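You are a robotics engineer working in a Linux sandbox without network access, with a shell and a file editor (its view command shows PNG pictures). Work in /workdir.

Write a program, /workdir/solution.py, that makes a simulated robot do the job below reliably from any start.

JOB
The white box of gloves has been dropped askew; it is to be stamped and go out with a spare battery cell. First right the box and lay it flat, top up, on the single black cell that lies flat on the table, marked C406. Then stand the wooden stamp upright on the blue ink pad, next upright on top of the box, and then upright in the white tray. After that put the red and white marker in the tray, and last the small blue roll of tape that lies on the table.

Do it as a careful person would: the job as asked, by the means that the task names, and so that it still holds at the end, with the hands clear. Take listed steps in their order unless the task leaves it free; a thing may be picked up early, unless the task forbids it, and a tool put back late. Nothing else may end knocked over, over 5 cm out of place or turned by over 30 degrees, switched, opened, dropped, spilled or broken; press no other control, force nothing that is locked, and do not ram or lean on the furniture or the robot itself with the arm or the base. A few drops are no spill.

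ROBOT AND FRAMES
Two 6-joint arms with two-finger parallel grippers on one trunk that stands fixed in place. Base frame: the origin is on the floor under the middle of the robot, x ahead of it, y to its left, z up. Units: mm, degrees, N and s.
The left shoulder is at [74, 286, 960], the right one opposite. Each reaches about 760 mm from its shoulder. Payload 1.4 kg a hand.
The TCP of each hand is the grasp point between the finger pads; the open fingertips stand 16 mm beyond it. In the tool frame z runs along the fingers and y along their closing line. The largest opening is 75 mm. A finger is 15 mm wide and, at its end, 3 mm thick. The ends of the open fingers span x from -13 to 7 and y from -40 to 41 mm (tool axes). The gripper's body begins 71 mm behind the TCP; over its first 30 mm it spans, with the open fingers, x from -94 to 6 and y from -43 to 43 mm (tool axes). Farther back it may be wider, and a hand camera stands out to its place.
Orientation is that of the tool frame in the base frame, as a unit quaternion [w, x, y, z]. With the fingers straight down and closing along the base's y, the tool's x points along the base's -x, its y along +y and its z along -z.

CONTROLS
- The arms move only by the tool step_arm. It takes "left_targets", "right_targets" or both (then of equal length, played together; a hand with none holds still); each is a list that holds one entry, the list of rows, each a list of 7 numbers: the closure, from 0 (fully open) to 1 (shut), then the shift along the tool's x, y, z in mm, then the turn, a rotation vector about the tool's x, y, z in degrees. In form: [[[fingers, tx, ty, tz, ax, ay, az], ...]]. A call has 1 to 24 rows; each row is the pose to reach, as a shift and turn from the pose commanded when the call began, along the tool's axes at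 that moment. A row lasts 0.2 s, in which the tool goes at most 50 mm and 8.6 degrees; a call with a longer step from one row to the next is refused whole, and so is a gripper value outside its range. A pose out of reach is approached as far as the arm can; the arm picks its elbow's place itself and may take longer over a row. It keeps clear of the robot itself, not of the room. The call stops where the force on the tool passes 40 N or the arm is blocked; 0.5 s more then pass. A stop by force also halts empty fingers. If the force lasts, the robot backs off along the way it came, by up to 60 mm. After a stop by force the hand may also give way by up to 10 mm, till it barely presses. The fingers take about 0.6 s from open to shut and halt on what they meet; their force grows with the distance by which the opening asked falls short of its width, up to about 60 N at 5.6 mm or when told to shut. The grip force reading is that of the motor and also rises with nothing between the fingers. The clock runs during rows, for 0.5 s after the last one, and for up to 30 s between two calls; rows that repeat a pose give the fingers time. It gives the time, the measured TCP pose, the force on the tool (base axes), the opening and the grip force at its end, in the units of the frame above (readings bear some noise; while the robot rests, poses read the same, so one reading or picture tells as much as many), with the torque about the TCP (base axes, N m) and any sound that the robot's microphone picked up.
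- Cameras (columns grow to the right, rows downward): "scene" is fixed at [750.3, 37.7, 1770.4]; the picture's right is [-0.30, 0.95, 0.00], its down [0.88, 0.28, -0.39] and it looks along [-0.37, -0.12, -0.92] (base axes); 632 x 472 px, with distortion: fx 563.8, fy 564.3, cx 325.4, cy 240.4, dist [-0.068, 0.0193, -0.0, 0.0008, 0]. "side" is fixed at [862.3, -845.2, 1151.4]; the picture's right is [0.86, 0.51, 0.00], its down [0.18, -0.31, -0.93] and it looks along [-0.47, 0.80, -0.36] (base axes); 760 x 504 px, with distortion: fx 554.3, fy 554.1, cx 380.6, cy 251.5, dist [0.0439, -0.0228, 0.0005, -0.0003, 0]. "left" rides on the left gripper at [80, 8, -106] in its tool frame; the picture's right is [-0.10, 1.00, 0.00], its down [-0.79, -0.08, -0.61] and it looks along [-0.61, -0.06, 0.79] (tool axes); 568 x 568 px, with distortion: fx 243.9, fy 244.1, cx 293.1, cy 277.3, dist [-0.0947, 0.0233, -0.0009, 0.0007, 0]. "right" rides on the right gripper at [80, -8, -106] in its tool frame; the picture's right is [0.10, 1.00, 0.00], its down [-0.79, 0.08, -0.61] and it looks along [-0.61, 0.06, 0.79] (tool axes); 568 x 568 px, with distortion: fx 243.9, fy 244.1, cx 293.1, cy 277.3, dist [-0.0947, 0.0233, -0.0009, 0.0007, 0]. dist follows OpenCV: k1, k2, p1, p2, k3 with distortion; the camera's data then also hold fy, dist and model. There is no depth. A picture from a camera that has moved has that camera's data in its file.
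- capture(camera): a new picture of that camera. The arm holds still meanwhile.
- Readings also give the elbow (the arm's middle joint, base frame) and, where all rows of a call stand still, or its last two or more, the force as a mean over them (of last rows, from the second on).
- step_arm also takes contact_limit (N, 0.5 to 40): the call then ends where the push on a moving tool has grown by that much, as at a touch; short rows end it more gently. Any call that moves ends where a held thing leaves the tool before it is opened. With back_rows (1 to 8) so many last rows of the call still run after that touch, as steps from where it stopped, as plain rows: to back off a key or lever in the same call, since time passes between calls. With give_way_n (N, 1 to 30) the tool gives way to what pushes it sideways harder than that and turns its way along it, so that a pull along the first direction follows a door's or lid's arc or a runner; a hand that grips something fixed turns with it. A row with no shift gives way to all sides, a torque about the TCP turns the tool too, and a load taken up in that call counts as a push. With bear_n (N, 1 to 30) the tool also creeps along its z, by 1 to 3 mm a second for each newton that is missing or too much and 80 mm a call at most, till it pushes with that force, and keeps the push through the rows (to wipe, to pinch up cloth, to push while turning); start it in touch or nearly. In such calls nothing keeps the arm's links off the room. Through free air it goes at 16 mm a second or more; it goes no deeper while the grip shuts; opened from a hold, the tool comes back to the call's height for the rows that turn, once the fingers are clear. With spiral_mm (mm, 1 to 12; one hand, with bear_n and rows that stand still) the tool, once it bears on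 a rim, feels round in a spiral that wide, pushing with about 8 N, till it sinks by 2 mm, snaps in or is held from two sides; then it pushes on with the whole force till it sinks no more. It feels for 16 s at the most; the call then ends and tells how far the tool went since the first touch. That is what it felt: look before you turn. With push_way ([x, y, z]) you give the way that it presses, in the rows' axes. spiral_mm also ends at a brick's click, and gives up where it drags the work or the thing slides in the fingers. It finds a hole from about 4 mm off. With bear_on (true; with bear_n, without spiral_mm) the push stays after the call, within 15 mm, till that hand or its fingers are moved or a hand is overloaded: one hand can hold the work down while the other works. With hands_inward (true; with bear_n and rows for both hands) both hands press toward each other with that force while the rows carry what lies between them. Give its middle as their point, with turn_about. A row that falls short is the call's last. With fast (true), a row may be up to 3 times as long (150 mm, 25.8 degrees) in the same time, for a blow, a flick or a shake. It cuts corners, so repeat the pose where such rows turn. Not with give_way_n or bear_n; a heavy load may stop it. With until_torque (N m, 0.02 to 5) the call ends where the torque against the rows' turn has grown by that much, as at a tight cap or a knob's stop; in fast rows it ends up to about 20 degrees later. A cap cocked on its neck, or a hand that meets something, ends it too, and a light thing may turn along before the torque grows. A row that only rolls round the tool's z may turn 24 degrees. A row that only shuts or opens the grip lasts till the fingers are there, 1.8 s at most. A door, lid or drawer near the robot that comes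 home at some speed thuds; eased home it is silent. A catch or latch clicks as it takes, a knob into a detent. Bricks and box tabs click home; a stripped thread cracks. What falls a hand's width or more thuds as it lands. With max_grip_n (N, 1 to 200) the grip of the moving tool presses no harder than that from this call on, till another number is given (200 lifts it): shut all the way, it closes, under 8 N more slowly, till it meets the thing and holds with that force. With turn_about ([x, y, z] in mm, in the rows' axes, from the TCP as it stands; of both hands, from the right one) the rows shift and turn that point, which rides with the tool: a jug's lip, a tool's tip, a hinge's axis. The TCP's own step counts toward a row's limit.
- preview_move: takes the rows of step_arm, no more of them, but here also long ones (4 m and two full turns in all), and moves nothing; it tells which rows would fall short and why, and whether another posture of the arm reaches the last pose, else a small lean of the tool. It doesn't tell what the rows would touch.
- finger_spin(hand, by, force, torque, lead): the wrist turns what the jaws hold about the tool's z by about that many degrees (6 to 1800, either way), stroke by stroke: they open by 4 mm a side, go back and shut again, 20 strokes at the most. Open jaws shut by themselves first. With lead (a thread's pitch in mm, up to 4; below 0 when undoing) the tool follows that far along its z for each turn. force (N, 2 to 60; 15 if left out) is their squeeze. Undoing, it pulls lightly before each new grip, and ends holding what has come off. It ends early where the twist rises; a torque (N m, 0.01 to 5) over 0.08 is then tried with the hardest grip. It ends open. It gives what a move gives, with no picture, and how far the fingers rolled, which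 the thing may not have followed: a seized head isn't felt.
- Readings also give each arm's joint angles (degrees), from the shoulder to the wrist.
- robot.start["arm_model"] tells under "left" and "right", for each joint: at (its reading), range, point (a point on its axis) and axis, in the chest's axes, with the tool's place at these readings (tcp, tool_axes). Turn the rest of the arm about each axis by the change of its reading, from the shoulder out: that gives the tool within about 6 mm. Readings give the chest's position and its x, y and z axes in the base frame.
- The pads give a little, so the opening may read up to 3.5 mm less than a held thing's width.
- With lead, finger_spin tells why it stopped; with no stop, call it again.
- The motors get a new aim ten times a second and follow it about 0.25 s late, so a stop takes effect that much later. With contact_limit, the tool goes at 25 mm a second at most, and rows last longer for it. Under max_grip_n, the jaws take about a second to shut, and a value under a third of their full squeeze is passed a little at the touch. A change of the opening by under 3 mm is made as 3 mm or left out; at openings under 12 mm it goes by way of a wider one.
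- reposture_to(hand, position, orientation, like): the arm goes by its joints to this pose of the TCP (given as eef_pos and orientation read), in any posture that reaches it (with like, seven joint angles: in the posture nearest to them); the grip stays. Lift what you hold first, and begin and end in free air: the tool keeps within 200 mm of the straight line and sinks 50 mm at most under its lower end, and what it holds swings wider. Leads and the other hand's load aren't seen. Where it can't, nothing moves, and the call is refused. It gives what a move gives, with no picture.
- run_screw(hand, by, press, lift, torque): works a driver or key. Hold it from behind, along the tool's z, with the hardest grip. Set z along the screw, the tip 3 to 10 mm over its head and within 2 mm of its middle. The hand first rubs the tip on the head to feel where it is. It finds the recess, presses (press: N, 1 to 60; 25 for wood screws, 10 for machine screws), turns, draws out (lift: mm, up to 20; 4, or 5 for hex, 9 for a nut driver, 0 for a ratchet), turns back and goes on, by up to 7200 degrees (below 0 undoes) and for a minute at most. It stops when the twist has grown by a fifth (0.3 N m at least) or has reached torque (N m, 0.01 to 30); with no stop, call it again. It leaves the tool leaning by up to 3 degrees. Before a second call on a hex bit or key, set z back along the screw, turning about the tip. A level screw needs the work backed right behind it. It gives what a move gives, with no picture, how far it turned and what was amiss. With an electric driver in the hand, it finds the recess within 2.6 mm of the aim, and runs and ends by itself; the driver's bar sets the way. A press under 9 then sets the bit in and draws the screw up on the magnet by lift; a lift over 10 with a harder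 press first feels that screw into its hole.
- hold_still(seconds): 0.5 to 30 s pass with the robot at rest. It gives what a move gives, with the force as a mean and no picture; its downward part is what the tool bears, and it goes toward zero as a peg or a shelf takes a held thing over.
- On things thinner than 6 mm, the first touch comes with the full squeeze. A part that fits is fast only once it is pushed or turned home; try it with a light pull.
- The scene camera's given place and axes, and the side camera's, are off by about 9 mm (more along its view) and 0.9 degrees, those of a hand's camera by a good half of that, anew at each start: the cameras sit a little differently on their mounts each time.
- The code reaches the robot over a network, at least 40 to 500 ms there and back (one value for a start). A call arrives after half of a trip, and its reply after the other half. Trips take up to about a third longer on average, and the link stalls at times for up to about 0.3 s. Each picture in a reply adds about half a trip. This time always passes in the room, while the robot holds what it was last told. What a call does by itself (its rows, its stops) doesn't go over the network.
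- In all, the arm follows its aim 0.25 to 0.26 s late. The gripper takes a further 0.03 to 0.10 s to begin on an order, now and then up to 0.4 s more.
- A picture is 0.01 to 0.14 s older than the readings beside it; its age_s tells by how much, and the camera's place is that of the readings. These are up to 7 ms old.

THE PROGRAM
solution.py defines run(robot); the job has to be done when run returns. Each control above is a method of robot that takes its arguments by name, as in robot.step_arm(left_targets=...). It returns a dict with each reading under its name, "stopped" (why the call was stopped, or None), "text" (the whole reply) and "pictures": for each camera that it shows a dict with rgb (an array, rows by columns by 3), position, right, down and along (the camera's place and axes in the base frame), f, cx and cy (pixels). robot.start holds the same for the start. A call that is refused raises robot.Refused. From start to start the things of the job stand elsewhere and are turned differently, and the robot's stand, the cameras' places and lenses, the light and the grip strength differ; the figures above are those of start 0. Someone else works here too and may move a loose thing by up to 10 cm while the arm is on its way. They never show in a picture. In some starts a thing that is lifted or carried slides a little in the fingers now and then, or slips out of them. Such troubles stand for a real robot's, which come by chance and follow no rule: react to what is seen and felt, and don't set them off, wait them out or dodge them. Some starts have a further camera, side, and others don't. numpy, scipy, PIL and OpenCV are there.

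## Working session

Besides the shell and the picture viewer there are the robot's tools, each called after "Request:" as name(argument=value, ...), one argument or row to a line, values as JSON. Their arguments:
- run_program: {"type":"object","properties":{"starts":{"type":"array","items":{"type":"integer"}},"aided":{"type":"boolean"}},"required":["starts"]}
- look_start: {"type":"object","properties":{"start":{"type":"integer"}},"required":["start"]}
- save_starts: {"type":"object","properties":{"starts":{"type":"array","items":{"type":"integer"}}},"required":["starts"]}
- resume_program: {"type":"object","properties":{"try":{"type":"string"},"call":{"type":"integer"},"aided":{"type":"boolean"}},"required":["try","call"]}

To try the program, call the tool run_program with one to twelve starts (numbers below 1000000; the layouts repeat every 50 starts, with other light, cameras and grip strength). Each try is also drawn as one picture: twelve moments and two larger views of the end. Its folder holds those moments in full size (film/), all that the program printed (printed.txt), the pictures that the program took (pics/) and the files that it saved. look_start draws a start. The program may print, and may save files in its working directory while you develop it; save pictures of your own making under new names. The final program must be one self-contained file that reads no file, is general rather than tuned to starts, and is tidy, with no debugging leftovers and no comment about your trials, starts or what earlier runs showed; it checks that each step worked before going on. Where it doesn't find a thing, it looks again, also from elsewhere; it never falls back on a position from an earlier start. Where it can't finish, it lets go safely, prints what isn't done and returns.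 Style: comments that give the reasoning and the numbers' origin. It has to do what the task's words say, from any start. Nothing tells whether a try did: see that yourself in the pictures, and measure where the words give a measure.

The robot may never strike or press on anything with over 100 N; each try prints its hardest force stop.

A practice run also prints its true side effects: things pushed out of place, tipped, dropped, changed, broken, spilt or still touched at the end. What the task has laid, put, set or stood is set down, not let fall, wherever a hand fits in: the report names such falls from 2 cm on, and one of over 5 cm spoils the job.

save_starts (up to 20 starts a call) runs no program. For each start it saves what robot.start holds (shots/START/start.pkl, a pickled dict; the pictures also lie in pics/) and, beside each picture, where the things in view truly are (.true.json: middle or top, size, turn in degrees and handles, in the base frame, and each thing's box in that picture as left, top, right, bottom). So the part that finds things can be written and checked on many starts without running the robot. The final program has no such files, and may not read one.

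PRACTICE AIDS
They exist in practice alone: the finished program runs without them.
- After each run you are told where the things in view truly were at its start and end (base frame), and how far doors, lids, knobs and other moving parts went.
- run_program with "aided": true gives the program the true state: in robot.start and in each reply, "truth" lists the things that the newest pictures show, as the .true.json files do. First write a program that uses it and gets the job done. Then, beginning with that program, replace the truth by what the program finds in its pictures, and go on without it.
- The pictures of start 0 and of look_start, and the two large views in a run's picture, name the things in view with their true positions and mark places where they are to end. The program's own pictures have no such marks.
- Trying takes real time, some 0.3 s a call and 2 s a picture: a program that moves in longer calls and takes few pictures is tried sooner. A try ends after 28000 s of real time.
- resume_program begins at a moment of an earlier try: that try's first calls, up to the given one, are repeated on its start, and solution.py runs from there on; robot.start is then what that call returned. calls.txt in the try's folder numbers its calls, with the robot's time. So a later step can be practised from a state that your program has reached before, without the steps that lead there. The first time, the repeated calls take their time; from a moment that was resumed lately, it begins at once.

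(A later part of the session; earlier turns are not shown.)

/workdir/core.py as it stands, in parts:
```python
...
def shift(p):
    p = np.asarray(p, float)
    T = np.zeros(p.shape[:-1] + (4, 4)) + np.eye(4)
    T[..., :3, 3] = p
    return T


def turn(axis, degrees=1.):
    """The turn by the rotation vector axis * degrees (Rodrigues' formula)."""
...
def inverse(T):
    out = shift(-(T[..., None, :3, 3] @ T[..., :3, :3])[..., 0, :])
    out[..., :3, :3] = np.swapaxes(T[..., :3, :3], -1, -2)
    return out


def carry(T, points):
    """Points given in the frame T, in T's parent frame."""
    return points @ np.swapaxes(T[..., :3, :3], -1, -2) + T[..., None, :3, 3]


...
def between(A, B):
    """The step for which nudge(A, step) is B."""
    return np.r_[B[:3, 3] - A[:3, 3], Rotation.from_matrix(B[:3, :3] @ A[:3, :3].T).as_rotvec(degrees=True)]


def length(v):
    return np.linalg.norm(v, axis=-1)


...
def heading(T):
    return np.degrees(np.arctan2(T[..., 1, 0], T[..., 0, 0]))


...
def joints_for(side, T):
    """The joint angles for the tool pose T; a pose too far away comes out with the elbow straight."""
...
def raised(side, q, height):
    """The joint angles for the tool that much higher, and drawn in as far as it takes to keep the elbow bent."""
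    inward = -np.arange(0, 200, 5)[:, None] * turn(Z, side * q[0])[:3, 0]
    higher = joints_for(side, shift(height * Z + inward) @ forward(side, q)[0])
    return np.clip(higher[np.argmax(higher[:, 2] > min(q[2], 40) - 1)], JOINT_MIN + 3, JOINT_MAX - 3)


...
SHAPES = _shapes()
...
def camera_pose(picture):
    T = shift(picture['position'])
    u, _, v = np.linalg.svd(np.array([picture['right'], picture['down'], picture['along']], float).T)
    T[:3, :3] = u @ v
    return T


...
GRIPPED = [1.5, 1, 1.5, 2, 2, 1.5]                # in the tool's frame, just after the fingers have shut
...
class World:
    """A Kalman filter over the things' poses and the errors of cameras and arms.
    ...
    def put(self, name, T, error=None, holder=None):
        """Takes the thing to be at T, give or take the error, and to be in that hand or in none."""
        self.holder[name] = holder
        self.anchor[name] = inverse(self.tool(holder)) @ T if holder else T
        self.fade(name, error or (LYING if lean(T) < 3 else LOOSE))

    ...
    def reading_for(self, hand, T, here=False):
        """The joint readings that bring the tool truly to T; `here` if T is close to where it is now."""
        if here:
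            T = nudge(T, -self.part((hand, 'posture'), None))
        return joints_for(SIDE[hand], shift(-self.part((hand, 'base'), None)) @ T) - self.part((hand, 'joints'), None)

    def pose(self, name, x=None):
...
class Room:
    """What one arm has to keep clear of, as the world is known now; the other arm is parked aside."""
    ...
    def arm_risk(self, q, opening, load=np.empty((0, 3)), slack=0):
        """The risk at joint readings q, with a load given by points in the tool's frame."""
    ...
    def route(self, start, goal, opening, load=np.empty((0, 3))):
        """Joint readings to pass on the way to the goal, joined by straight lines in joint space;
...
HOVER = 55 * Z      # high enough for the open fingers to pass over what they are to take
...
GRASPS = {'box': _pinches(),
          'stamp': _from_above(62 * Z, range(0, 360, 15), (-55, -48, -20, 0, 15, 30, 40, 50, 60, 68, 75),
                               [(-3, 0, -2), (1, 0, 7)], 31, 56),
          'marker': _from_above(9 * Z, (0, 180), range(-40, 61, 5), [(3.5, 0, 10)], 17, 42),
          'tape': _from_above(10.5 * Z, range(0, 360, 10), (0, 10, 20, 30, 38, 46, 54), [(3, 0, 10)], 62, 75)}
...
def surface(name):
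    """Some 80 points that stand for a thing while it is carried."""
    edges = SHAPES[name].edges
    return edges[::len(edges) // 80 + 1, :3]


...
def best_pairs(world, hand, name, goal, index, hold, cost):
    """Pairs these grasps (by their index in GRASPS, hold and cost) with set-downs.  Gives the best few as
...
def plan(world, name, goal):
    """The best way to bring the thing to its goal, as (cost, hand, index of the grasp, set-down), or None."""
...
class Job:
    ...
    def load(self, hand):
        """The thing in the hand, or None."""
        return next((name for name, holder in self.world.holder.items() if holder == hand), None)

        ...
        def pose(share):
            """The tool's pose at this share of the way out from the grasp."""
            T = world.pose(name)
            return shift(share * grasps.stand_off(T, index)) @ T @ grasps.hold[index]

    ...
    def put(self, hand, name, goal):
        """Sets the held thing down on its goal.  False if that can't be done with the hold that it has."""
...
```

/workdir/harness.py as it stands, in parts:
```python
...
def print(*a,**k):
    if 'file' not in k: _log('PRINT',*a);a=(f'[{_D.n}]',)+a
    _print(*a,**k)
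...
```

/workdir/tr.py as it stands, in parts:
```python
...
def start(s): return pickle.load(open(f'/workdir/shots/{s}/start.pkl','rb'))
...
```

View /workdir/runs/052_start9337/film.png

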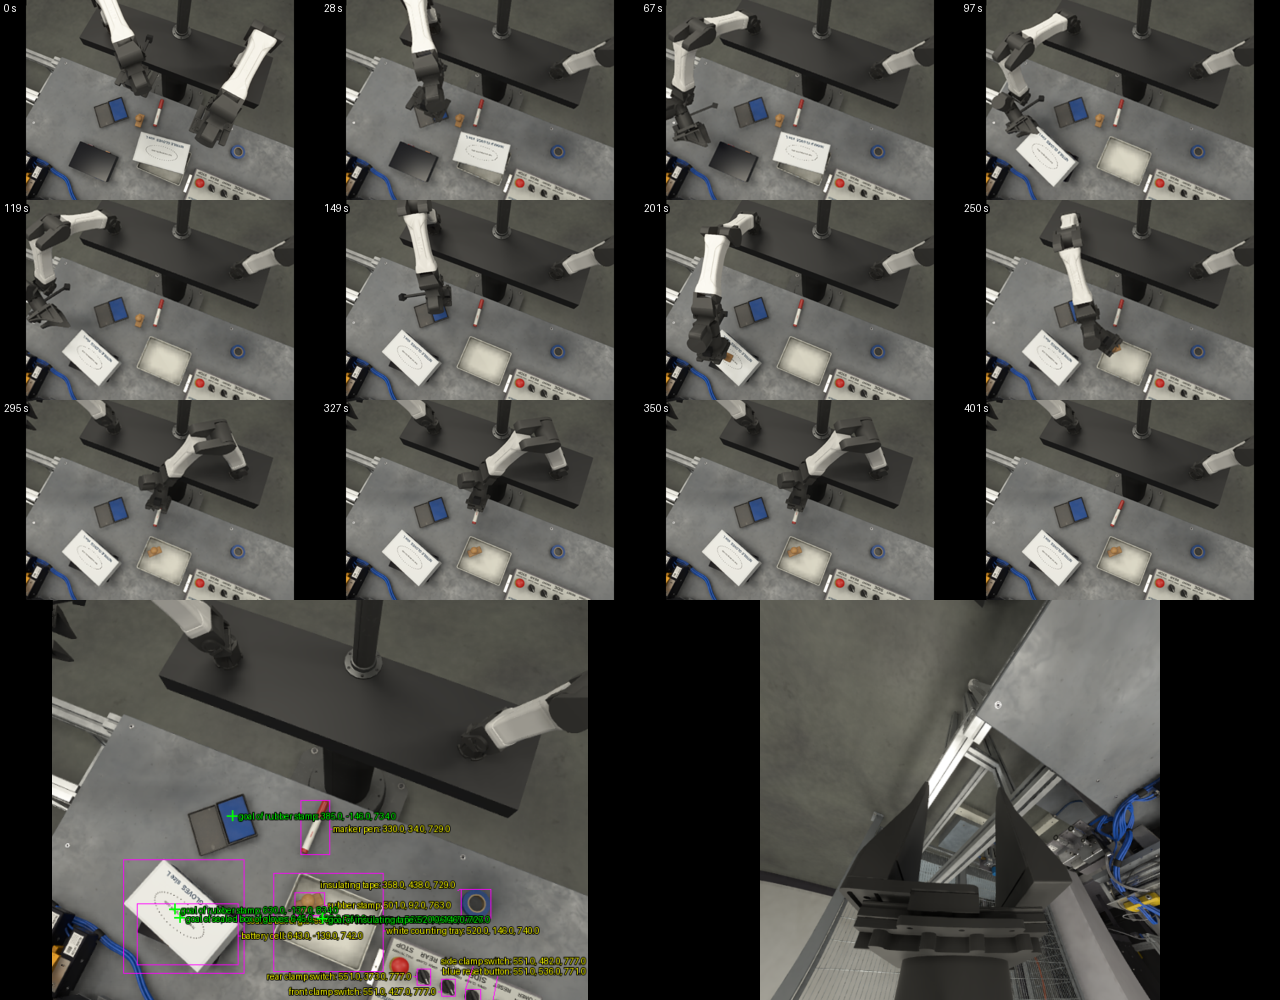

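```bash
cd /workdir && sed -n 160,210p runs/052_start9337/calls.txt | tr '\n' ';'; echo; ls runs/052_start9337/pics | grep png | tail -32 | tr '\n' ' '; echo; cat src/p4_act.py
```

```text
160 300.2 s capture;161 303.0 s step_arm;162 304.2 s step_arm;163 305.4 s step_arm;164 305.5 s capture;165 308.8 s step_arm;166 311.2 s step_arm;167 311.3 s capture;168 315.3 s hold_still;169 315.4 s capture;170 316.4 s capture;171 320.9 s hold_still;172 321.0 s capture;173 322.3 s capture;174 327.1 s hold_still;175 327.2 s capture;176 328.2 s capture;177 332.0 s hold_still;178 332.1 s capture;179 333.1 s capture;180 337.1 s hold_still;181 337.1 s capture;182 338.1 s capture;183 342.4 s hold_still;184 342.5 s capture;185 343.6 s capture;186 349.5 s hold_still;187 349.6 s capture;188 351.3 s capture;189 357.2 s hold_still;190 357.3 s capture;191 359.0 s capture;192 363.4 s capture;193 369.3 s step_arm;194 369.4 s capture;195 374.6 s step_arm;196 374.9 s capture;197 380.2 s step_arm;198 381.4 s step_arm;199 383.4 s step_arm;200 384.8 s step_arm;201 384.9 s capture;202 389.9 s step_arm;203 392.5 s step_arm;204 392.6 s capture;205 399.8 s step_arm;206 401.2 s step_arm;
160_scene.png 161_right.png 163_right.png 165_right.png 169_right.png 173_right.png 181_left.png 185_left.png 188_left.png 192_left.png 196_left.png 198_scene.png 199_left.png 201_scene.png 202_left.png 204_scene.png 205_left.png 207_scene.png 208_left.png 210_scene.png 211_left.png 213_scene.png 214_left.png 216_scene.png 217_left.png 219_scene.png 220_left.png 221_left.png 223_left.png 225_left.png 231_left.png 234_left.png 


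# ---------------------------------------------------------------- moving

class Hitch(Exception):
    """A step can't go on as planned; the text tells why."""


EMPTY = 5       # an opening under this means that the fingers have shut on nothing


class Arm:
    """Drives one arm.  step_arm's rows start from the pose last commanded, which is kept as `aim`."""

    def __init__(self, robot, world, hand):
        self.robot, self.world, self.hand, self.side = robot, world, hand, SIDE[hand]
        self.aim = tool_pose(hand, robot.start)
        self.closure = 0.
        # The soft joints are aimed beyond where they are to rest: by `drag` against friction, by the bending
        # that the box makes while the arm is `bearing` it, and by `sag`, which is learnt from what is left.
        self.sag, self.empty_sag, self.drag = np.zeros((3, 6))
        self.bearing = False
        self.grasp = None       # the index of the grasp with which it holds a thing
        self.way_back = None    # while the hand is down among things: the joint readings that free it

    def send(self, poses):
        for first in range(0, len(poses), 24):
            steps = inverse(self.aim) @ poses[first:first + 24]
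            turns = Rotation.from_matrix(steps[:, :3, :3]).as_rotvec(degrees=True)
            rows = np.c_[np.full(len(steps), self.closure), steps[:, :3, 3], turns]
            reply = self.robot.step_arm(**{self.hand + '_targets': [rows.tolist()]})
            self.world.read(reply)
            self.aim = poses[first + len(steps) - 1]
            if reply['stopped'] or 'out of reach' in reply['text']:
                self.aim_anew(reply)
                raise Hitch(f'the {self.hand} arm fell short ({reply["stopped"] or "out of reach"})')

    def braced(self, q):
        """The aim, as joint angles, that holds the arm at the readings q."""
        return q + self.sag - (bending(self.side, q, GRASPS['box'].hold[self.grasp]) if self.bearing else 0)

    def aim_anew(self, reply):
        """A stop makes the measured pose the commanded one.  Under the box the arm has sunk since, so
        there it takes a move to an absolute pose to know the aim again."""
        self.sag, self.drag = np.zeros((2, 6))
        self.aim = forward(self.side, self.braced(self.world.q[self.hand]))[0]
        if self.bearing:
            orientation = np.roll(Rotation.from_matrix(self.aim[:3, :3]).as_quat(), 1)
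            self.world.read(self.robot.reposture_to(
                hand=self.hand, position=self.aim[:3, 3].tolist(), orientation=orientation.tolist(),
                like=list(reply[self.hand + '_joint angles'])))

    def glide(self, q, pace):
        """Goes straight through joint space to the readings q, at `pace` mm a row.  Gives the step by
        which the tool then misses them."""
        drag = FRICTION * np.clip((q - self.world.q[self.hand]) / .2, -1, 1)
        start, self.drag = joints_for(self.side, self.aim) - self.drag + drag, drag
        start, end = np.clip([start, self.braced(q) + drag], JOINT_MIN + [1, 1, 24, 1, 1, 1], JOINT_MAX - 1)
        # The true arm falls behind its readings if a nearly straight elbow moves over 3 degrees a row.
        rows = int(max(joint_travel(self.side, start, end) / pace, abs(end - start)[2] / 3)) + 1
        # The last pose is repeated, so that the arm has settled when a picture follows.
        self.send(forward(self.side, np.vstack([np.linspace(start, end, rows + 1), end]))[0])
        return between(*forward(self.side, np.array([q, self.world.q[self.hand]]))[0])

    def learn_sag(self, q):
        """After a move to q through free air.  Of the first 0.4 degrees missed, some are only the joints' jerks."""
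        miss = q - self.world.q[self.hand]
        self.sag = np.clip(self.sag + miss - .5 * np.clip(miss, -.4, .4), -2.5, 2.5)

    def bring(self, T, within=2., pace=12, tries=3):
        """Brings the tool truly to the nearby pose T, through free air, correcting by the readings."""
        for _ in range(tries):
            q = self.world.reading_for(self.hand, T, here=True)
            miss = self.glide(q, pace)
            self.learn_sag(q)
            if length(miss[:3]) < within and length(miss[3:]) < within:
                break
        if length(miss[:3]) > 20:
            raise Hitch(f'something holds the {self.hand} arm back')

    def relax(self):
        """Aims the arm where it is, so that it neither presses nor springs when the fingers move."""
        self.glide(self.world.q[self.hand], 6)

    def touch_down(self, T):
        """Lowers the tool past T, where its load should touch, till the readings show that it is held up.
        In free air they keep within 3 mm; 7 mm of overtravel make about 3 N."""
        for depth in np.arange(7, max(T[2, 3] - TABLE_Z, 8), 6):
            if self.glide(self.world.reading_for(self.hand, shift(-depth * Z) @ T, here=True), 4)[2] > 4:
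                break
        self.relax()

    def set_fingers(self, opening):
        self.closure = 1 - opening / 75
        self.send(np.array([self.aim] * 2))

    def back_out(self):
        q, self.way_back = self.way_back, None
        if q is not None:
            self.glide(q, 8)
            self.learn_sag(q)


# ---------------------------------------------------------------- the job

STEPS = [('box', 'cell'), ('stamp', 'pad'), ('stamp', 'box'), ('stamp', 'tray'), ('marker', 'tray'), ('tape', 'tray')]
PARKED = np.array([-60., 20, 80, 80, 90, 0])      # high and out to the arm's own side, fingers down
# Joint readings from which a hand's camera overlooks the table.  They differ in every wrist joint,
# which tells these joints' errors apart.
LOOKOUTS = np.array([[5., 8, 85, 70, 90, 0], [25, 25, 78, 55, 72, -20], [35, 22, 80, 58, 112, 25]])


class Job:
    def __init__(self, robot):
        self.robot, self.world = robot, World(robot.start)
        self.arms = {hand: Arm(robot, self.world, hand) for hand in SIDE}
        self.rounds = 0         # how often the hands have looked around
        self.unsure = True      # whether the table has to be surveyed before anything else is done
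        self.dropped = set()    # things that have not been set down since they slipped out
        self.attempt = None     # (hand, tool pose) of the grasp or set-down that is under way

    # -- looking and getting about

    def look(self, camera, seek=()):
        picture = Picture(camera, self.robot.capture(camera=camera)['pictures'][camera])
        return self.world.observe(picture, seek)

    def load(self, hand):
        """The thing in the hand, or None."""
        return next((name for name, holder in self.world.holder.items() if holder == hand), None)

    def travel(self, hand, q, name=None):
        """Takes the hand, with what it holds, to the joint readings q by a free way."""
        world, arm, load = self.world, self.arms[hand], self.load(hand)
        arm.back_out()
        points = carry(inverse(world.tool(hand)) @ world.pose(load), surface(load)) if load else np.empty((0, 3))
        stops = Room(world, hand, name).route(world.q[hand], q, world.opening[hand], points)
        if stops is None:
            raise Hitch(f'there is no free way for the {hand} arm')
        for stop in stops:
            arm.glide(stop, 15 if load == 'box' else 28)
        arm.learn_sag(q)

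    def park(self, hands=SIDE):
        for hand in hands:
            if not self.load(hand) and abs(self.world.q[hand] - PARKED).max() > 8:
                self.travel(hand, PARKED)

    def look_around(self):
        """Looks over the table with each free hand's camera, which also shows the errors of the arm's
        readings.  From the second time on it looks from other places."""
        for hand in SIDE if not any(self.world.holder.values()) else ():
            for q in LOOKOUTS + min(self.rounds, 1) * self.world.random.uniform(-1, 1, (3, 6)) * [15, 5, 0, 15, 15, 20]:
                self.travel(hand, q)
                self.look(hand, self.world.doubted())
            self.park()
        self.rounds += 1

    def survey(self, needed):
        """Takes stock at the start and after a hitch: what the hands still hold and where the things are."""
        world = self.world
        world.read(self.robot.hold_still(seconds=.6))       # fingers that have lost something shut in this time
        for hand, arm in self.arms.items():
            name = self.load(hand)
            if name and world.opening[hand] < EMPTY:
                T = world.pose(name)
                world.put(name, settled(T, world.floor_under(name, T[None, :2, 3])[0]))
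                world.trust[name], arm.way_back = 0, raised(arm.side, world.q[hand], 40)
                self.dropped.add(name)
            arm.bearing, arm.sag = self.load(hand) == 'box', np.zeros(6)
            arm.back_out()
        self.park()
        self.look('scene', world.doubted())
        if not self.rounds or world.doubted(needed):
            self.look_around()
            if world.doubted():
                self.look('scene', world.doubted())
        for name in world.doubted(needed, .45):
            self.put_aside()        # that clears the view and frees the hands for looking around
            raise Hitch(f'the {name} is nowhere to be seen')
        self.unsure = False

    # -- taking and putting

    def confirm(self, hand, name):
        if self.look(hand).get(name, 0) < .4:
            self.world.trust[name] = 0
            raise Hitch(f'the {name} is not where it was')

    def take(self, hand, name, index):
        world, arm, grasps = self.world, self.arms[hand], GRASPS[name]

        def pose(share):
            """The tool's pose at this share of the way out from the grasp."""
            T = world.pose(name)
            return shift(share * grasps.stand_off(T, index)) @ T @ grasps.hold[index]

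        def check():
            self.confirm(hand, name)
            strayed = length((pose(0) - planned)[:3, 3])
            if strayed > 25 or pick_costs(world, hand, name, np.array([index]))[0] > cost + 3:
                raise Hitch(f'things have shifted around the {name}')

        cost, planned = pick_costs(world, hand, name, np.array([index]))[0], pose(0)
        self.park([other for other in SIDE if other != hand])
        self.attempt = hand, planned
        self.travel(hand, raised(arm.side, world.reading_for(hand, pose(1)), 50), name)
        arm.set_fingers(grasps.opening)
        check()
        for share in (1, .75, .35) if name == 'box' else (.8, .35):
            arm.bring(pose(share))
            arm.way_back = world.reading_for(hand, pose(1), here=True)
            aside = (inverse(pose(share)) @ world.tool(hand))[1, 3]
            if share < 1 and abs(aside) > (grasps.opening - grasps.width) / 2:
                raise Hitch(f'the hand is held off its way, so that a finger would strike the {name}')
            check()
        arm.empty_sag = arm.sag
        for _ in range(3):
            aimed = pose(0)
            arm.bring(aimed, pace=6, tries=2)
            arm.sag = arm.empty_sag         # what was missed here may be due to a touch
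            arm.relax()
            self.look(hand)
            if length((pose(0) - aimed)[:3, 3]) > 10:       # from this close, its place is known to 3 mm
                raise Hitch(f'the fingers push the {name} away')
            # Shutting the fingers centres the thing between them and squares it; the rest of the miss stays.
            T = world.pose(name)
            miss = between(inverse(grasps.hold[index]), inverse(world.tool(hand)) @ T) * [1, 0, 1, 0, 1, 0]
            if length((inverse(pose(0)) @ world.tool(hand))[[0, 2], 3]) < 4.5:
                break
        else:
            raise Hitch(f'the fingers do not get around the {name}')
        arm.set_fingers(0)
        if not -4.5 < world.opening[hand] - grasps.width < 3:     # the pads give by up to 3.5 mm
            arm.set_fingers(grasps.opening)
            world.trust[name] = 0
            raise Hitch(f'the fingers missed the {name}')
        world.put(name, world.tool(hand) @ nudge(inverse(grasps.hold[index]), miss), GRIPPED, hand)
        arm.grasp, arm.way_back, arm.bearing = index, None, name == 'box'
        self.dropped.discard(name)
        if name == 'box':
            world.loosen((hand, 'posture'), LOADED_ERROR)
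            world.loosen('tray', [3, 3, 0, 0, 0, 2])       # it may be dragged along a little
        arm.bring(shift(HOVER) @ T @ grasps.hold[index], 6, pace=8)
        self.attempt = None

    def in_hand(self, hand, name):
        """Looks at the thing in the hand, where it may have slid, and gives the tool's pose in its frame."""
        if self.world.opening[hand] < EMPTY:
            raise Hitch(f'the {name} has slipped out')
        self.look(hand)
        return inverse(self.world.pose(name)) @ self.world.tool(hand)

    def put(self, hand, name, goal):
        """Sets the held thing down on its goal.  False if that can't be done with the hold that it has."""
        world, arm = self.world, self.arms[hand]

        def pose(height):
            return shift(height * Z) @ world.pose(goal) @ end @ hold

        start = world.q[hand]
        for approach in range(4):
            hold = self.in_hand(hand, name)
            end = best_landing(world, hand, name, goal, arm.grasp, hold)
            if end is None:
                return False
            if abs(between(world.tool(hand), pose(55))).max() < 15:
                break
            self.travel(hand, world.reading_for(hand, pose(55), here=name == 'box'), name)
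            # Someone may have moved the goal meanwhile.  If the load hides it, the hand goes back to clear the view.
            unseen = all(self.look(camera).get(goal, 0) < .7 for camera in ('scene', hand))
            if unseen and approach == 0 and goal != 'free spot':
                self.travel(hand, start, name)
                self.look('scene')
        if goal != 'free spot' and world.doubted([goal], .45):
            raise Hitch(f'the {goal} is not where it was')
        self.attempt, arm.way_back = (hand, pose(0)), world.reading_for(hand, pose(55), here=True)
        for height, within in (45, 5), (22, 3):
            arm.bring(pose(height), within, pace=8)
            seen = self.in_hand(hand, name)
            if name == 'box':       # low down, the tray's wall may hide too much of a small thing
                hold = seen
        arm.bring(pose(10), pace=8, tries=2)
        if name == 'box':
            # Aimed as if it were empty, the arm sinks under the box till the cell bears it.
            arm.bearing, arm.sag = False, arm.empty_sag
            world.fade((hand, 'posture'), POSTURE_ERROR)
            arm.glide(world.reading_for(hand, pose(-3)), 4)
            arm.relax()
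        else:
            arm.touch_down(pose(0))
        self.in_hand(hand, name)
        # A good landing is within 4 mm of the expected height, but the joints may jerk the hand up as they relax.
        # The box may rest on its far edge: 4 degrees over its length keep the hand 15 mm up.
        above = between(pose(0), world.tool(hand))[2]
        lowest, highest = {'box': (-8, 15), 'stamp': (-8, 8)}.get(name, (-12, 12))
        if not lowest < above < highest:
            if above < -20:     # there is nothing under it
                world.trust[goal] = 0
            raise Hitch(f'the {name} has not come to rest on the {goal}')
        self.let_go(hand, name, world.pose(goal)[2, 3] + rest_height(name, goal))
        self.confirm(hand, name)
        return True

    def put_aside(self):
        """Sets what a hand holds on a free spot; the box on the tray, where a finger gets under it again."""
        for hand in filter(self.load, SIDE):
            name = self.load(hand)
            for spot in free_spots(self.world, name):
                self.world.free_spot = spot
                if self.put(hand, name, 'tray' if name == 'box' else 'free spot'):
                    break
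            else:
                raise Hitch(f'there is no place for the {name}')

    def let_go(self, hand, name, height):
        """Opens the fingers from a thing that rests at this height, and frees them."""
        world, arm, grasps = self.world, self.arms[hand], GRASPS[name]
        T = settled(world.pose(name), height)
        away = shift(grasps.stand_off(T, arm.grasp))
        arm.way_back = world.reading_for(hand, away @ world.tool(hand), here=True)
        world.put(name, T, JUST_SET_DOWN)
        arm.set_fingers(grasps.opening)
        # The open fingers clear the box by only 4.5 mm above and below, and one that touches would drag it along.
        for _ in range(4) if name == 'box' else ():
            above = (world.tool(hand) - world.pose(name) @ grasps.hold[arm.grasp])[2, 3]
            centred = shift(-above * Z) @ world.tool(hand)
            arm.way_back = world.reading_for(hand, away @ centred, here=True)
            if abs(above) < 3:
                break
            arm.glide(world.reading_for(hand, centred, here=True), 4)
            self.look(hand)
        arm.back_out()

    # -- the steps

    def advance(self, name, goal):
        """Moves the thing to its goal; or, where that can't be done at once, it or another to a free spot."""
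        world = self.world
        if not world.holder[name]:
            self.put_aside()
            option = plan(world, name, goal)
            blocker = in_the_way(world, option) if name == 'box' else None
            if blocker or option is None and name != 'box':
                name, goal = blocker[0] if blocker else name, 'free spot'
                for spot in free_spots(world, *blocker or [name]):
                    world.free_spot = spot
                    option = plan(world, name, goal)
                    if option:
                        break
            if option is None:
                world.trust[name] = 0       # it may have been mistaken for something else
                self.look_around()
                raise Hitch(f'no grasp of the {name} leads to the {goal}')
            self.take(option[1], name, option[2])
        if not self.put(world.holder[name], name, goal):
            self.put_aside()
            raise Hitch(f'the {name} could not be set on the {goal} as it was held')

    def carry_out(self, name, goal):
        """Brings the thing to its goal; True once it is seen there."""
        needed = [name, goal] + ['tray'] * (name == 'box')      # the fingers have to pass close by the tray
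        for _ in range(9):
            try:
                self.attempt = None
                if self.unsure or self.world.doubted(needed, .45):
                    self.survey(needed)
                # What has fallen into place is still taken up and set down, if it can be.
                if self.world.is_on(name, goal) and (name not in self.dropped or not plan(self.world, name, goal)):
                    return True
                self.advance(name, goal)
            except (Hitch, self.robot.Refused) as hitch:
                print(f'Trying again: {hitch}.')
                self.unsure = True
                if self.attempt:
                    self.world.troubles.append(self.attempt)
        return not self.unsure and self.world.is_on(name, goal)

    def withdraw(self):
        """Puts aside what a hand still holds, and parks the arms.  If that fails twice, the thing is
        lowered where it is, and let go once something bears it."""
        for attempt in range(5):
            try:
                if attempt < 2:
                    self.put_aside()
                for hand in filter(self.load, SIDE):
                    name, arm = self.load(hand), self.arms[hand]
                    arm.bearing = False
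                    arm.touch_down(self.world.tool(hand))
                    if self.world.pose(name)[2, 3] < TABLE_Z - 20:
                        raise Hitch(f'there is no table under the {name}')
                    self.let_go(hand, name, self.world.pose(name)[2, 3])
                self.park()
                return
            except (Hitch, self.robot.Refused) as hitch:
                print(f'While withdrawing: {hitch}.')


def settled(T, height):
    """The pose in which a thing comes to stand if it is let go at T, nearly upright, on a level surface."""
    return shift(np.r_[T[:2, 3], height]) @ turn(Z, heading(T))


def run(robot):
    job = Job(robot)
    # After the steps, the table is surveyed again, and each thing's last step is repeated if it no longer holds.
    last_steps = list(dict(STEPS).items())
    for done, step in enumerate(STEPS + last_steps):
        job.unsure |= done == len(STEPS)
        # The box has to lie on the cell before any later step begins.
        if not (job.carry_out(*STEPS[0]) and job.carry_out(*step)):
            for name, goal in STEPS[done:] or [step]:
                print(f'Not done: the {name} on the {goal}.')
            break
    job.withdraw()
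```

```bash
cd /workdir && cat harness.py | head -80; echo ------; cat sweep.py | head -60; echo -----; grep -n "def raised" -A14 src/p1_geo.py; grep -n "def reading_for" -A14 src/p2_see.py; cat runs/052_start9337/pics/196_left.json | head -c 600
```

```text
# ================= development harness (not part of the final program)
import pickle, time, traceback
np.set_printoptions(precision=1, suppress=True, linewidth=200)
_NAMES={'box':('sealed box of gloves',33),'cell':('battery cell',22),'stamp':('rubber stamp',39),'pad':('ink',14),'marker':('marker pen',9),'tray':('white counting tray',20),'tape':('insulating tape',9),'console':('red stop button',71)}
class _D: n=0;log=None;truth={};states=[];moves=[];job=None;t=0
def _log(*a): print(f'[{_D.n}]',*a,file=_D.log,flush=True)
def _truth(r):
    th={t['name']:t for t in r.get('truth') or [] if ('top' not in t or t['name']=='ink') and not (t['name']=='battery cell' and t['centre'][2]>750)}
    return {k:(np.array(th[v].get('centre',th[v].get('top')),float),th[v].get('yaw',0),th[v].get('tilt',0),z) for k,(v,z) in _NAMES.items() if v in th}
class _Robot:
    def __init__(s,r): s.r=r;s.start=r.start;s.Refused=r.Refused
    def __getattr__(s,k):
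        def f(**kw):
            r=getattr(s.r,k)(**kw);_D.n+=1;_D.t=r.get('t',_D.t)
            if k=='capture': _D.pic=r['pictures'][kw['camera']];_D.truth=_truth(r)
            if k=='step_arm':
                _D.reply=r
                if r['stopped'] or 'reach' in r['text'] or 'sound' in r['text'].lower(): _log('TEXT',r['stopped'],[l for l in r['text'].split('\n') if ':' not in l or len(l)>70 or 'sound' in l.lower()])
            return r
        return f
_print=print
def _errs(W,names):
    o=[]
    for n in names:
        if n in _D.truth and n in W.anchor:
            p,yaw,tilt,z=_D.truth[n];o.append((n,carry(W.pose(n),np.array([[0,0,z]]))[0]-p))
    return o
_observe=World.observe
def _obs(W,pic,seek=()):
    t=time.process_time();st=pickle.dumps(W.__dict__)
    T0=W.tool(pic.camera) if pic.camera in SIDE else None
    an=dict(W.anchor);sup=_observe(W,pic,seek);mv=[k for k in W.anchor if W.anchor[k] is not an.get(k)]
    _D.states.append(dict(n=_D.n,cam=pic.camera,state=st,seek=list(seek),meta={k:v for k,v in _D.pic.items() if k!='rgb'},truth=_D.truth,sup=sup))
    e=_errs(W,list(W.anchor));m=np.median([v for _,v in e],0) if e else 0
    d=between(T0,W.tool(pic.camera)) if T0 is not None else np.zeros(6)
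    _log('look',pic.camera,'%.1fs'%(time.process_time()-t),' '.join(f'{k[:3]}{v*100:.0f}' for k,v in sup.items()),'MOVED %s'%mv if mv else '','d %.1f %.1f'%(length(d[:3]),length(d[3:])),'err',' '.join(f'{n[:3]}{length(v-m):.0f}' for n,v in e if length(v-m)>3.5),
         *[f'held {n} {_D.truth[n][:3]} est tilt {lean(W.pose(n)):.0f} w {W.opening[W.holder[n]]}' for n in W.anchor if W.holder[n] and n in _D.truth])
    return sup
World.observe=_obs
_send=Arm.send
def _snd(A,poses):
    q0=A.world.q[A.hand].copy();a0=joints_for(A.side,A.aim)
    try:
        name=next((n for n,h in A.world.holder.items() if h==A.hand),None)
        if name and len(poses)>4 and _D.faults.get(name):
            _D.faults[name][0]-=1
            if _D.faults[name][0]<1:
                share=_D.faults.pop(name)[1];_send(A,poses[:max(1,int(len(poses)*share))]);T=forward(A.side,A.world.q[A.hand])[0]
                A.closure=max(0,1-(A.world.opening[A.hand]+14)/75);_send(A,np.array([A.aim]*3));A.closure=1.
                _send(A,np.array([nudge(A.aim,between(A.aim,T)*k/4) for k in range(1,5)]));_log('PRINT DROP',name,T[:3,3]);A.aim_anew(_D.reply);raise Hitch('emulated drop')
        _send(A,poses)
    finally: _D.moves.append((_D.n,A.hand,a0,q0,joints_for(A.side,A.aim),A.world.q[A.hand].copy(),dict(A.world.holder),_D.reply[A.hand+'_ft_force'],_D.reply[A.hand+'_grip_width']))
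Arm.send=_snd
_bring=Arm.bring
def _brg(A,T,*a,**k):
    n=_D.n;_bring(A,T,*a,**k);d=between(T,A.world.tool(A.hand));_log(' bring',_D.n-n,'miss',d[:3],'%.1f'%length(d[3:]),'z %.0f'%T[2,3])
Arm.bring=_brg
def _shifted(W,name,key):
    if not _D.faults.get(key): return
    _D.faults[key]-=1
    if _D.faults[key]: return
    rng=np.random.default_rng(int(_D.t*10));T=W.pose(name)
    others=np.vstack([carry(W.pose(o),surface(o)) for o in W.lying() if o!=name])[:,:2]
    for _ in range(300):
        N=nudge(T,np.r_[unit(rng.normal(size=2))*rng.uniform(45,100),0,0,0,rng.uniform(-25,25)])
        P=carry(N,surface(name))[:,:2]
        if length(P[:,None]-others).min()>22 and length(N[:2,3]-others).min()>30 and 320<N[0,3]<max(T[0,3],520):
            W.anchor[name]=N@inverse(T)@W.anchor[name];_log('PRINT SHIFT',name,between(T,W.pose(name)));return
_bl=best_landing
def best_landing(W,hand,name,goal,*a):
    if goal in W.anchor: _shifted(W,goal,'goal_'+goal)
    if _D.faults.get('noland_'+goal):
        _D.faults['noland_'+goal]-=1
        if not _D.faults['noland_'+goal]: _log('PRINT NOLAND',name,goal);return None
    return _bl(W,hand,name,goal,*a)
_plan=plan
def plan(W,name,goal,*a,**k):
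    _shifted(W,name,'move_'+name)
------
from fit0 import *
import fit0
from mont import mont
from tr import *
cams=[]
for s in S:
    T=truth(s);st=start(s)
    if 'stop' not in T: continue
    cam=Cam(st['pictures']['scene']);G=cv2.GaussianBlur(cam.rgb.astype('f4'),(0,0),.7)
    best=None
    for a in(-.8,0,.8):
      for b in(-.8,0,.8):
        x,n,m,sd=refine(cam,T,np.array([0,0,0,a,b,0.]),G,(6,3,2))
        if best is None or n>best[1]: best=(x,n,m)
    if best[1]<.45*best[2]: continue
    cam.p,cam.R=pose(cam,best[0]);cams.append((cam,T['stop']['p']*[1,1,0]))
print(len(cams))
def sweep(x0,x1,y0,y1,k,rel):
    X,Y=np.mgrid[x0:x1:k,y0:y1:k];Z=np.arange(720,1000,6.);C=[];M=[]
    for z in Z:
        V=[]
        for cam,o in cams:
            u=cam.proj(np.stack([X,Y,X*0+z],-1)+o*rel).astype('f4');im=cam.rgb.astype('f4');im=im/np.median(im[200:330,200:450].reshape(-1,3),0)
            V.append(cv2.remap(im,u[...,0],u[...,1],cv2.INTER_LINEAR,borderValue=(np.nan,)*3))
        V=np.array(V);m=np.nanmedian(V,0);d=np.nanmean(np.minimum(np.abs(V-m).sum(-1),.8),0);d[np.isfinite(V[...,0]).sum(0)<4]=9
        C.append(cv2.blur(np.nan_to_num(d,nan=9).astype('f4'),(3,3)));M.append(m)
    i=np.argmin(C,0);col=np.take_along_axis(np.array(M),i[None,...,None],0)[0]
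    col=np.uint8(np.clip(np.nan_to_num(col)[...,::-1]*110,0,255));h=cv2.applyColorMap(np.uint8(np.clip((Z[i]-720)/200*255,0,255)),cv2.COLORMAP_JET)
    return col,h,Z[i],X,Y
import warnings;warnings.simplefilter('ignore')
a=sweep(-100,400,-900,350,4.,1)
pickle.dump(a,open('sweep.pkl','wb'))
ims=[]
for im in a[:2]:
    im=cv2.resize(im,None,fx=4,fy=4,interpolation=cv2.INTER_NEAREST)
    for x in range(-100,400,100):
        for y in range(-900,350,100): cv2.circle(im,(y+900,x+100),3,(255,255,255) if x and y else (255,0,255),-1)
    ims.append(im)
cv2.imwrite('v/a.png',np.vstack(ims))
-----
139:def raised(side, q, height):
140-    """The joint angles for the tool that much higher, and drawn in as far as it takes to keep the elbow bent."""
141-    inward = -np.arange(0, 200, 5)[:, None] * turn(Z, side * q[0])[:3, 0]
142-    higher = joints_for(side, shift(height * Z + inward) @ forward(side, q)[0])
143-    return np.clip(higher[np.argmax(higher[:, 2] > min(q[2], 40) - 1)], JOINT_MIN + 3, JOINT_MAX - 3)
144-
145-
146-def bending(side, q, hold):
147-    """The degrees by which the box's weight pulls the joints down; `hold` is the tool's pose in its frame."""
148-    boxes = forward(side, q[..., None, :] + np.eye(7, 6, -1))[0] @ inverse(hold)[..., None, :, :]
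149-    heights = (boxes @ [0, 0, 33, 1])[..., 2]
150-    return SOFTNESS * np.degrees(heights[..., :1] - heights[..., 1:])
151-
152-
153-def tool_pose(hand, reply):
182:    def reading_for(self, hand, T, here=False):
183-        """The joint readings that bring the tool truly to T; `here` if T is close to where it is now."""
184-        if here:
185-            T = nudge(T, -self.part((hand, 'posture'), None))
186-        return joints_for(SIDE[hand], shift(-self.part((hand, 'base'), None)) @ T) - self.part((hand, 'joints'), None)
187-
188-    def pose(self, name, x=None):
189-        if name == 'free spot':
190-            return self.free_spot
191-        if name in FINGERS:
192-            hand, sign = name
193-            return self.tool(hand, x) @ shift(sign * self.opening[hand] / 2 * Y)
194-        if self.holder[name]:
195-            return self.tool(self.holder[name], x) @ nudge(np.eye(4), self.part(name, x)) @ self.anchor[name]
196-        return nudge(self.anchor[name], self.part(name, x))
{"position": [199.3, 26.9, 827.7], "right": [-0.0853, 0.9951, 0.0494], "down": [0.2568, -0.026, 0.9661], "along": [0.9627, 0.0951, -0.2532], "f": 243.9, "cx": 293.1, "cy": 277.3, "fy": 244.1, "dist": [-0.0947, 0.0233, -0.0009, 0.0007, 0], "model": "radial", "age_s": 0.047}
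```

```bash
cd /workdir && sed -n 80,140p harness.py; echo -----; grep -n "^class World" -A52 src/p2_see.py; grep -n "def put" -A14 src/p2_see.py; grep -n "JOINT_MIN\b" src/p1_geo.py | head -3; grep -n "^def arm_balls" -A26 src/p1_geo.py; ls shots | wc -l; ls shots/37
```

```text
    _shifted(W,name,'move_'+name)
    t=time.process_time();st=pickle.dumps(W.__dict__);o=_plan(W,name,goal,*a,**k);_D.states.append(dict(n=_D.n,cam='plan',state=st,name=name,goal=goal))
    _log('PLAN' if len(W.anchor)>5 else 'BARE',name,goal.replace(' ',''),'%.1fs'%(time.process_time()-t),o and (round(float(o[0]),1),o[1],int(o[2]),carry(GRASPS[name].hold[o[2]],FINGERTIP[None])[0],o[3][:2,3],round(float(heading(o[3])))));return o
def print(*a,**k):
    if 'file' not in k: _log('PRINT',*a);a=(f'[{_D.n}]',)+a
    _print(*a,**k)
_run=run
def run(robot):
    _D.faults=eval(_FAULTS);_D.n=0;_D.log=open('log.txt','w');_D.states=[];_D.moves=[];t=time.process_time()
    try: _run(_Robot(robot))
    except Exception: traceback.print_exc();traceback.print_exc(file=_D.log)
    finally:
        pickle.dump((_D.states,_D.moves),open('states.pkl','wb'));print('end t %.0f cpu %.0f'%(_D.t,time.process_time()-t));_D.log.close()
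-----
117:class World:
118-    """A Kalman filter over the things' poses and the errors of cameras and arms.
119-
120-    self.x holds all corrections and self.P their covariance.  Methods that take x accept a stack
121-    of them, which gives the derivatives in one call.
122-    """
123-
124-    def __init__(self, start):
125-        errors = {name: LYING for name in THINGS}
126-        errors['scene'] = FIXED_CAMERA_ERROR
127-        for hand in SIDE:
128-            errors.update({(hand, 'mount'): MOUNT_ERROR, (hand, 'joints'): JOINT_ERROR,
129-                           (hand, 'base'): BASE_ERROR, (hand, 'posture'): POSTURE_ERROR})
130-        ends = np.cumsum([len(e) for e in errors.values()])
131-        self.slot = {key: slice(end - len(errors[key]), end) for key, end in zip(errors, ends)}
132-        self.P = np.diag(np.concatenate(list(errors.values())) ** 2.)
133-        self.x = np.zeros(len(self.P))
134-        self.anchor = {}    # thing -> the pose that its correction applies to; in the tool's frame while it is held
135-        self.holder = {}    # thing -> hand
136-        self.trust = dict.fromkeys(THINGS, 0.)      # how well the last pictures bore a thing's pose out, as a support
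137-        self.troubles = []  # (hand, tool pose) of the grasps and set-downs that went wrong
138-        self.free_spot = None       # the pose of the place on the table that is chosen for putting a thing aside
139-        self.mount = {hand: inverse(tool_pose(hand, start)) @ camera_pose(start['pictures'][hand]) for hand in SIDE}
140-        self.q = {hand: joints_for(SIDE[hand], tool_pose(hand, start)) for hand in SIDE}
141-        self.opening = {hand: start[hand + '_grip_width'] for hand in SIDE}
142-        self.random = np.random.default_rng(0)
143-
144-    # -- the state
145-
146-    def read(self, reply):
147-        for hand in SIDE:
148-            self.arm_at(hand, tool_pose(hand, reply))
149-            self.opening[hand] = reply[hand + '_grip_width']
150-
151-    def arm_at(self, hand, T):
152-        q = joints_for(SIDE[hand], T)
153-        error = LOADED_ERROR if self.holder.get('box') == hand else POSTURE_ERROR
154-        self.fade((hand, 'posture'), error, np.exp(-length(q - self.q[hand]) / 30))
155-        self.q[hand] = q
156-
157-    def fade(self, key, error, keep=0.):
158-        """Forgets a correction, all but the share `keep`."""
159-        s = self.slot[key]
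160-        self.x[s] *= keep
161-        self.P[s] *= keep
162-        self.P[:, s] *= keep
163-        self.P[s, s] += np.diag(np.square(error) * (1 - keep ** 2))
164-
165-    def loosen(self, key, error):
166-        self.P[self.slot[key], self.slot[key]] += np.diag(np.square(error))
167-
168-    def put(self, name, T, error=None, holder=None):
169-        """Takes the thing to be at T, give or take the error, and to be in that hand or in none."""
168:    def put(self, name, T, error=None, holder=None):
169-        """Takes the thing to be at T, give or take the error, and to be in that hand or in none."""
170-        self.holder[name] = holder
171-        self.anchor[name] = inverse(self.tool(holder)) @ T if holder else T
172-        self.fade(name, error or (LYING if lean(T) < 3 else LOOSE))
173-
174-    def part(self, key, x):
175-        return (self.x if x is None else x)[..., self.slot[key]]
176-
177-    def tool(self, hand, x=None):
178-        """Where the tool truly is."""
179-        T = forward(SIDE[hand], self.q[hand] + self.part((hand, 'joints'), x))[0]
180-        return nudge(shift(self.part((hand, 'base'), x)) @ T, self.part((hand, 'posture'), x))
181-
182-    def reading_for(self, hand, T, here=False):
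92:JOINT_MIN = np.array([-148., -88, 2, -88, 2, -118])
136:    return np.minimum(np.minimum(q - JOINT_MIN, JOINT_MAX - q).min(-1), (q[..., 2] - ELBOW_OFFSET - 14) / 2)
143:    return np.clip(higher[np.argmax(higher[:, 2] > min(q[2], 40) - 1)], JOINT_MIN + 3, JOINT_MAX - 3)
178:def arm_balls(side, q):
179-    """Balls (centres, radii) that cover the gripper's body, its motor and camera, the wrist and the arm."""
180-    T, (shoulder, elbow, wrist, last) = forward(side, q)
181-    body = np.vstack([np.c_[grid((-80, -56, -32, -8), (-29, 0, 29), [-86]), np.full(12, 17)],
182-                      [(-44, 0, z, 32) for z in (-112, -135, -158, -180)], [(-82, y, -107, 20) for y in (-8, 8)],
183-                      [(x, -8 * side, -118, 9) for x in (0, 16, 32, 48, 64)], [(88, -8 * side, -116, 19)]])
184-    across = turn(Z, side * np.asarray(q)[..., 0])[..., :3, 1]
185-    motor = np.cross(unit(last - wrist), across)      # the wrist's yaw motor stands out this way
186-    arm = [last + 62 * motor, (last + wrist) / 2 + 20 * motor, wrist]
187-    arm += [a + (b - a) * k for a, b in ((wrist, elbow), (elbow, shoulder)) for k in np.arange(1, 7) / 6]
188-    return np.concatenate([carry(T, body[:, :3]), np.stack(arm, -2)], -2), np.r_[body[:, 3], np.full(len(arm), 39)]
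189-
190-
191-# ---------------------------------------------------------------- shapes
192-
193-# What sets an outline's inside off from its outside.  MAYBE is added to it where the outline may be missing.
194-WOOD, RED, BLUE, LIGHT, DARK, ANY, WHITE, NO_WOOD, NO_BLUE, MAYBE = range(10)
195-
196-
197-def cuboid(xs, ys, zs):
198-    return grid(xs, ys, zs)
199-
200-
201-def lathe(profile, sides=16):
202-    """Corner points of a round body about z; the profile lists (z, radius)."""
203-    a = np.arange(sides) * 2 * np.pi / sides
204-    return np.vstack([np.c_[r * np.cos(a), r * np.sin(a), np.full(sides, z)] for z, r in profile])
50
pics
start.pkl
```

```bash
cd /workdir && export OMP_NUM_THREADS=1 OPENBLAS_NUM_THREADS=1 && cat > t64.py <<'E'
from core import *
import pickle,json
np.set_printoptions(precision=1,suppress=True,linewidth=200)
st=pickle.load(open('shots/37/start.pkl','rb'))
W=World(st)
for n,(x,y,z,a) in dict(box=(630,-137,765,-107),cell=(643,-139,720,91),stamp=(501,92,724,-45),pad=(385,-146,720,-137),tray=(520,146,720,-90),marker=(326,38,720,-172),tape=(358,438,720,34),console=(551,318,720,0)).items():
    W.put(n,shift(np.array([x,y,z],float))@turn(Z,a))
o=plan(W,'marker','tray');print(o[:3],o[3][:2,3],heading(o[3]),W.reading_for(o[1],W.pose('marker')@GRASPS['marker'].hold[o[2]]),W.reading_for(o[1],W.pose('tray')@o[3]@GRASPS['marker'].hold[o[2]]))
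j=json.load(open('runs/052_start9337/pics/196_left.json'))
T=camera_pose(j)@inverse(W.mount['left']);q=joints_for(1,T);print('q',q,T[:3,3],T[:3,2])
G=GRASPS['marker'];d=[length(between(shift(HOVER)@W.pose('marker')@h,T)*[1,1,1,3,3,3]) for h in G.hold];k=int(np.argmin(d));print(k,d[k])
W.q['left']=q;W.opening['left']=15;W.put('marker',T@inverse(G.hold[k]),GRIPPED,'left')
hold=G.hold[k];load=carry(inverse(hold),surface('marker'))
angles,corners=np.arange(-20,21,5),SHAPES['marker'].corners
tipped=turn(hold[:3,1],angles);tipped[:,2,3]=corners[:,2].min()-carry(tipped,corners)[...,2].min(1)
pairs=best_pairs(W,'left','marker','tray',np.full(9,k),tipped@hold,(angles/2.5)**2)
R=Room(W,'left','marker')
for c,i,e in pairs[:40:3]:
    g=W.reading_for('left',shift(55*Z)@W.pose('tray')@e@tipped[i]@hold)
    r=R.route(q,g,15,load)
    print('%.1f'%c,i,e[:2,3],'%.0f'%heading(e),g,None if r is None else len(r),R.arm_risk(np.array([q,g]),15,load,2.5))
c,i,e=pairs[0];g=W.reading_for('left',shift(55*Z)@W.pose('tray')@e@tipped[i]@hold)
for h in (0,30,70,130,200):
    a,b=[raised(1,x,h) if h else x for x in (q,g)]
    print(h,a,b,'up',R.arm_risk(np.linspace(q,a,8),15,load,2.5).max().round(2),'down',R.arm_risk(np.linspace(g,b,8),15,load,2.5).max().round(2),'leg',R.arm_risk(np.linspace(a,b,14),15,load,2.5))
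E
python t64.py
```

```text
(np.float64(8.733691970049021), 'left', np.int64(38)) [-8.  0.] -120.00000000000001 [ 57.4  35.5 128.7  -6.8 130.   57.1] [ 14.8  43.3 116.3 -23.5  79.3 -10.9]
q [ 58.7  32.9 111.8   9.1 118.1  42.5] [327.   39.4 791.7] [ 0.6  0.1 -0.8]
37 9.920837194411762
5.4 4 [-8.  0.] -120 [ 15.3  35.  110.   -4.   80.6 -11.4] 2 [0.6 0.1]
6.8 4 [-24. -16.] -150 [  8.9  36.4 105.2  10.7  60.  -43.5] 2 [0.6 0.3]
8.0 3 [-8. -8.] -135 [ 11.8  33.2 113.9  -7.   67.2 -24.8] 2 [0.6 0.1]
8.1 4 [-16.  -8.] -150 [  9.8  37.9 102.5  11.4  60.4 -42.6] 2 [0.6 0.2]
8.8 4 [-24. -24.] -150 [  9.1  35.  107.6   9.5  60.1 -43.4] 2 [0.6 0.9]
9.4 3 [0. 0.] -135 [ 12.7  34.7 111.3  -6.2  67.8 -24.1] 2 [0.6 0.1]
9.6 4 [-8.  8.] -150 [ 10.5  40.9  97.1  13.4  60.7 -41.9] 2 [0.6 0.1]
9.7 4 [-16.   0.] -150 [  9.6  39.3  99.9  12.6  60.3 -42.8] 2 [0.6 0.2]
10.1 5 [-24. -16.] -150 [ 10.5  37.1 100.1  18.3  64.2 -43.8] 2 [0.6 0.3]
10.2 4 [-24.   0.] -120 [ 13.1  34.4 111.   -4.2  79.2 -13.1] 2 [0.6 0.1]
10.3 4 [-24.   8.] -150 [  8.4  40.6  97.5  14.4  59.7 -44. ] 2 [0.6 0.1]
10.4 4 [0. 8.] -150 [ 11.5  41.1  96.8  13.   61.2 -40.9] 2 [0.6 0.1]
10.4 4 [-24.  -8.] -150 [  8.7  37.8 102.7  11.9  59.9 -43.7] 2 [0.6 0.2]
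10.7 4 [-16.   0.] -135 [ 11.6  36.3 106.7   2.   69.3 -26.8] 2 [0.6 0.1]
0 [ 58.7  32.9 111.8   9.1 118.1  42.5] [ 15.3  35.  110.   -4.   80.6 -11.4] up 0.61 down 0.1 leg [  0.6   0.4   0.1   0.1   0.1   0.1   0.1   0.3   0.5   6.  197.6  26.6   0.3   0.1]
30 [ 58.7  28.8 109.9  15.  118.1  42.5] [ 15.3  30.9 108.3   1.7  80.6 -11.4] up 3.81 down 0.1 leg [3.8 0.3 0.1 0.  0.  0.  0.  0.  0.1 1.2 9.  1.1 0.1 0. ]
70 [ 58.7  24.4 106.3  23.1 118.1  42.5] [ 15.3  26.4 104.8   9.7  80.6 -11.4] up 3.79 down 0.1 leg [3.8 0.3 0.  0.  0.  0.  0.  0.  0.  0.  0.  0.  0.  0. ]
130 [ 58.7  19.8  98.2  35.8 118.1  42.5] [ 15.3  21.7  97.1  22.2  80.6 -11.4] up 3.02 down 0.1 leg [0. 0. 0. 0. 0. 0. 0. 0. 0. 0. 0. 0. 0. 0.]
200 [ 58.7  18.   84.5  51.2 118.1  42.5] [ 15.3  19.7  83.7  37.5  80.6 -11.4] up 2.15 down 0.1 leg [0. 0. 0. 0. 0. 0. 0. 0. 0. 0. 0. 0. 0. 0.]
```

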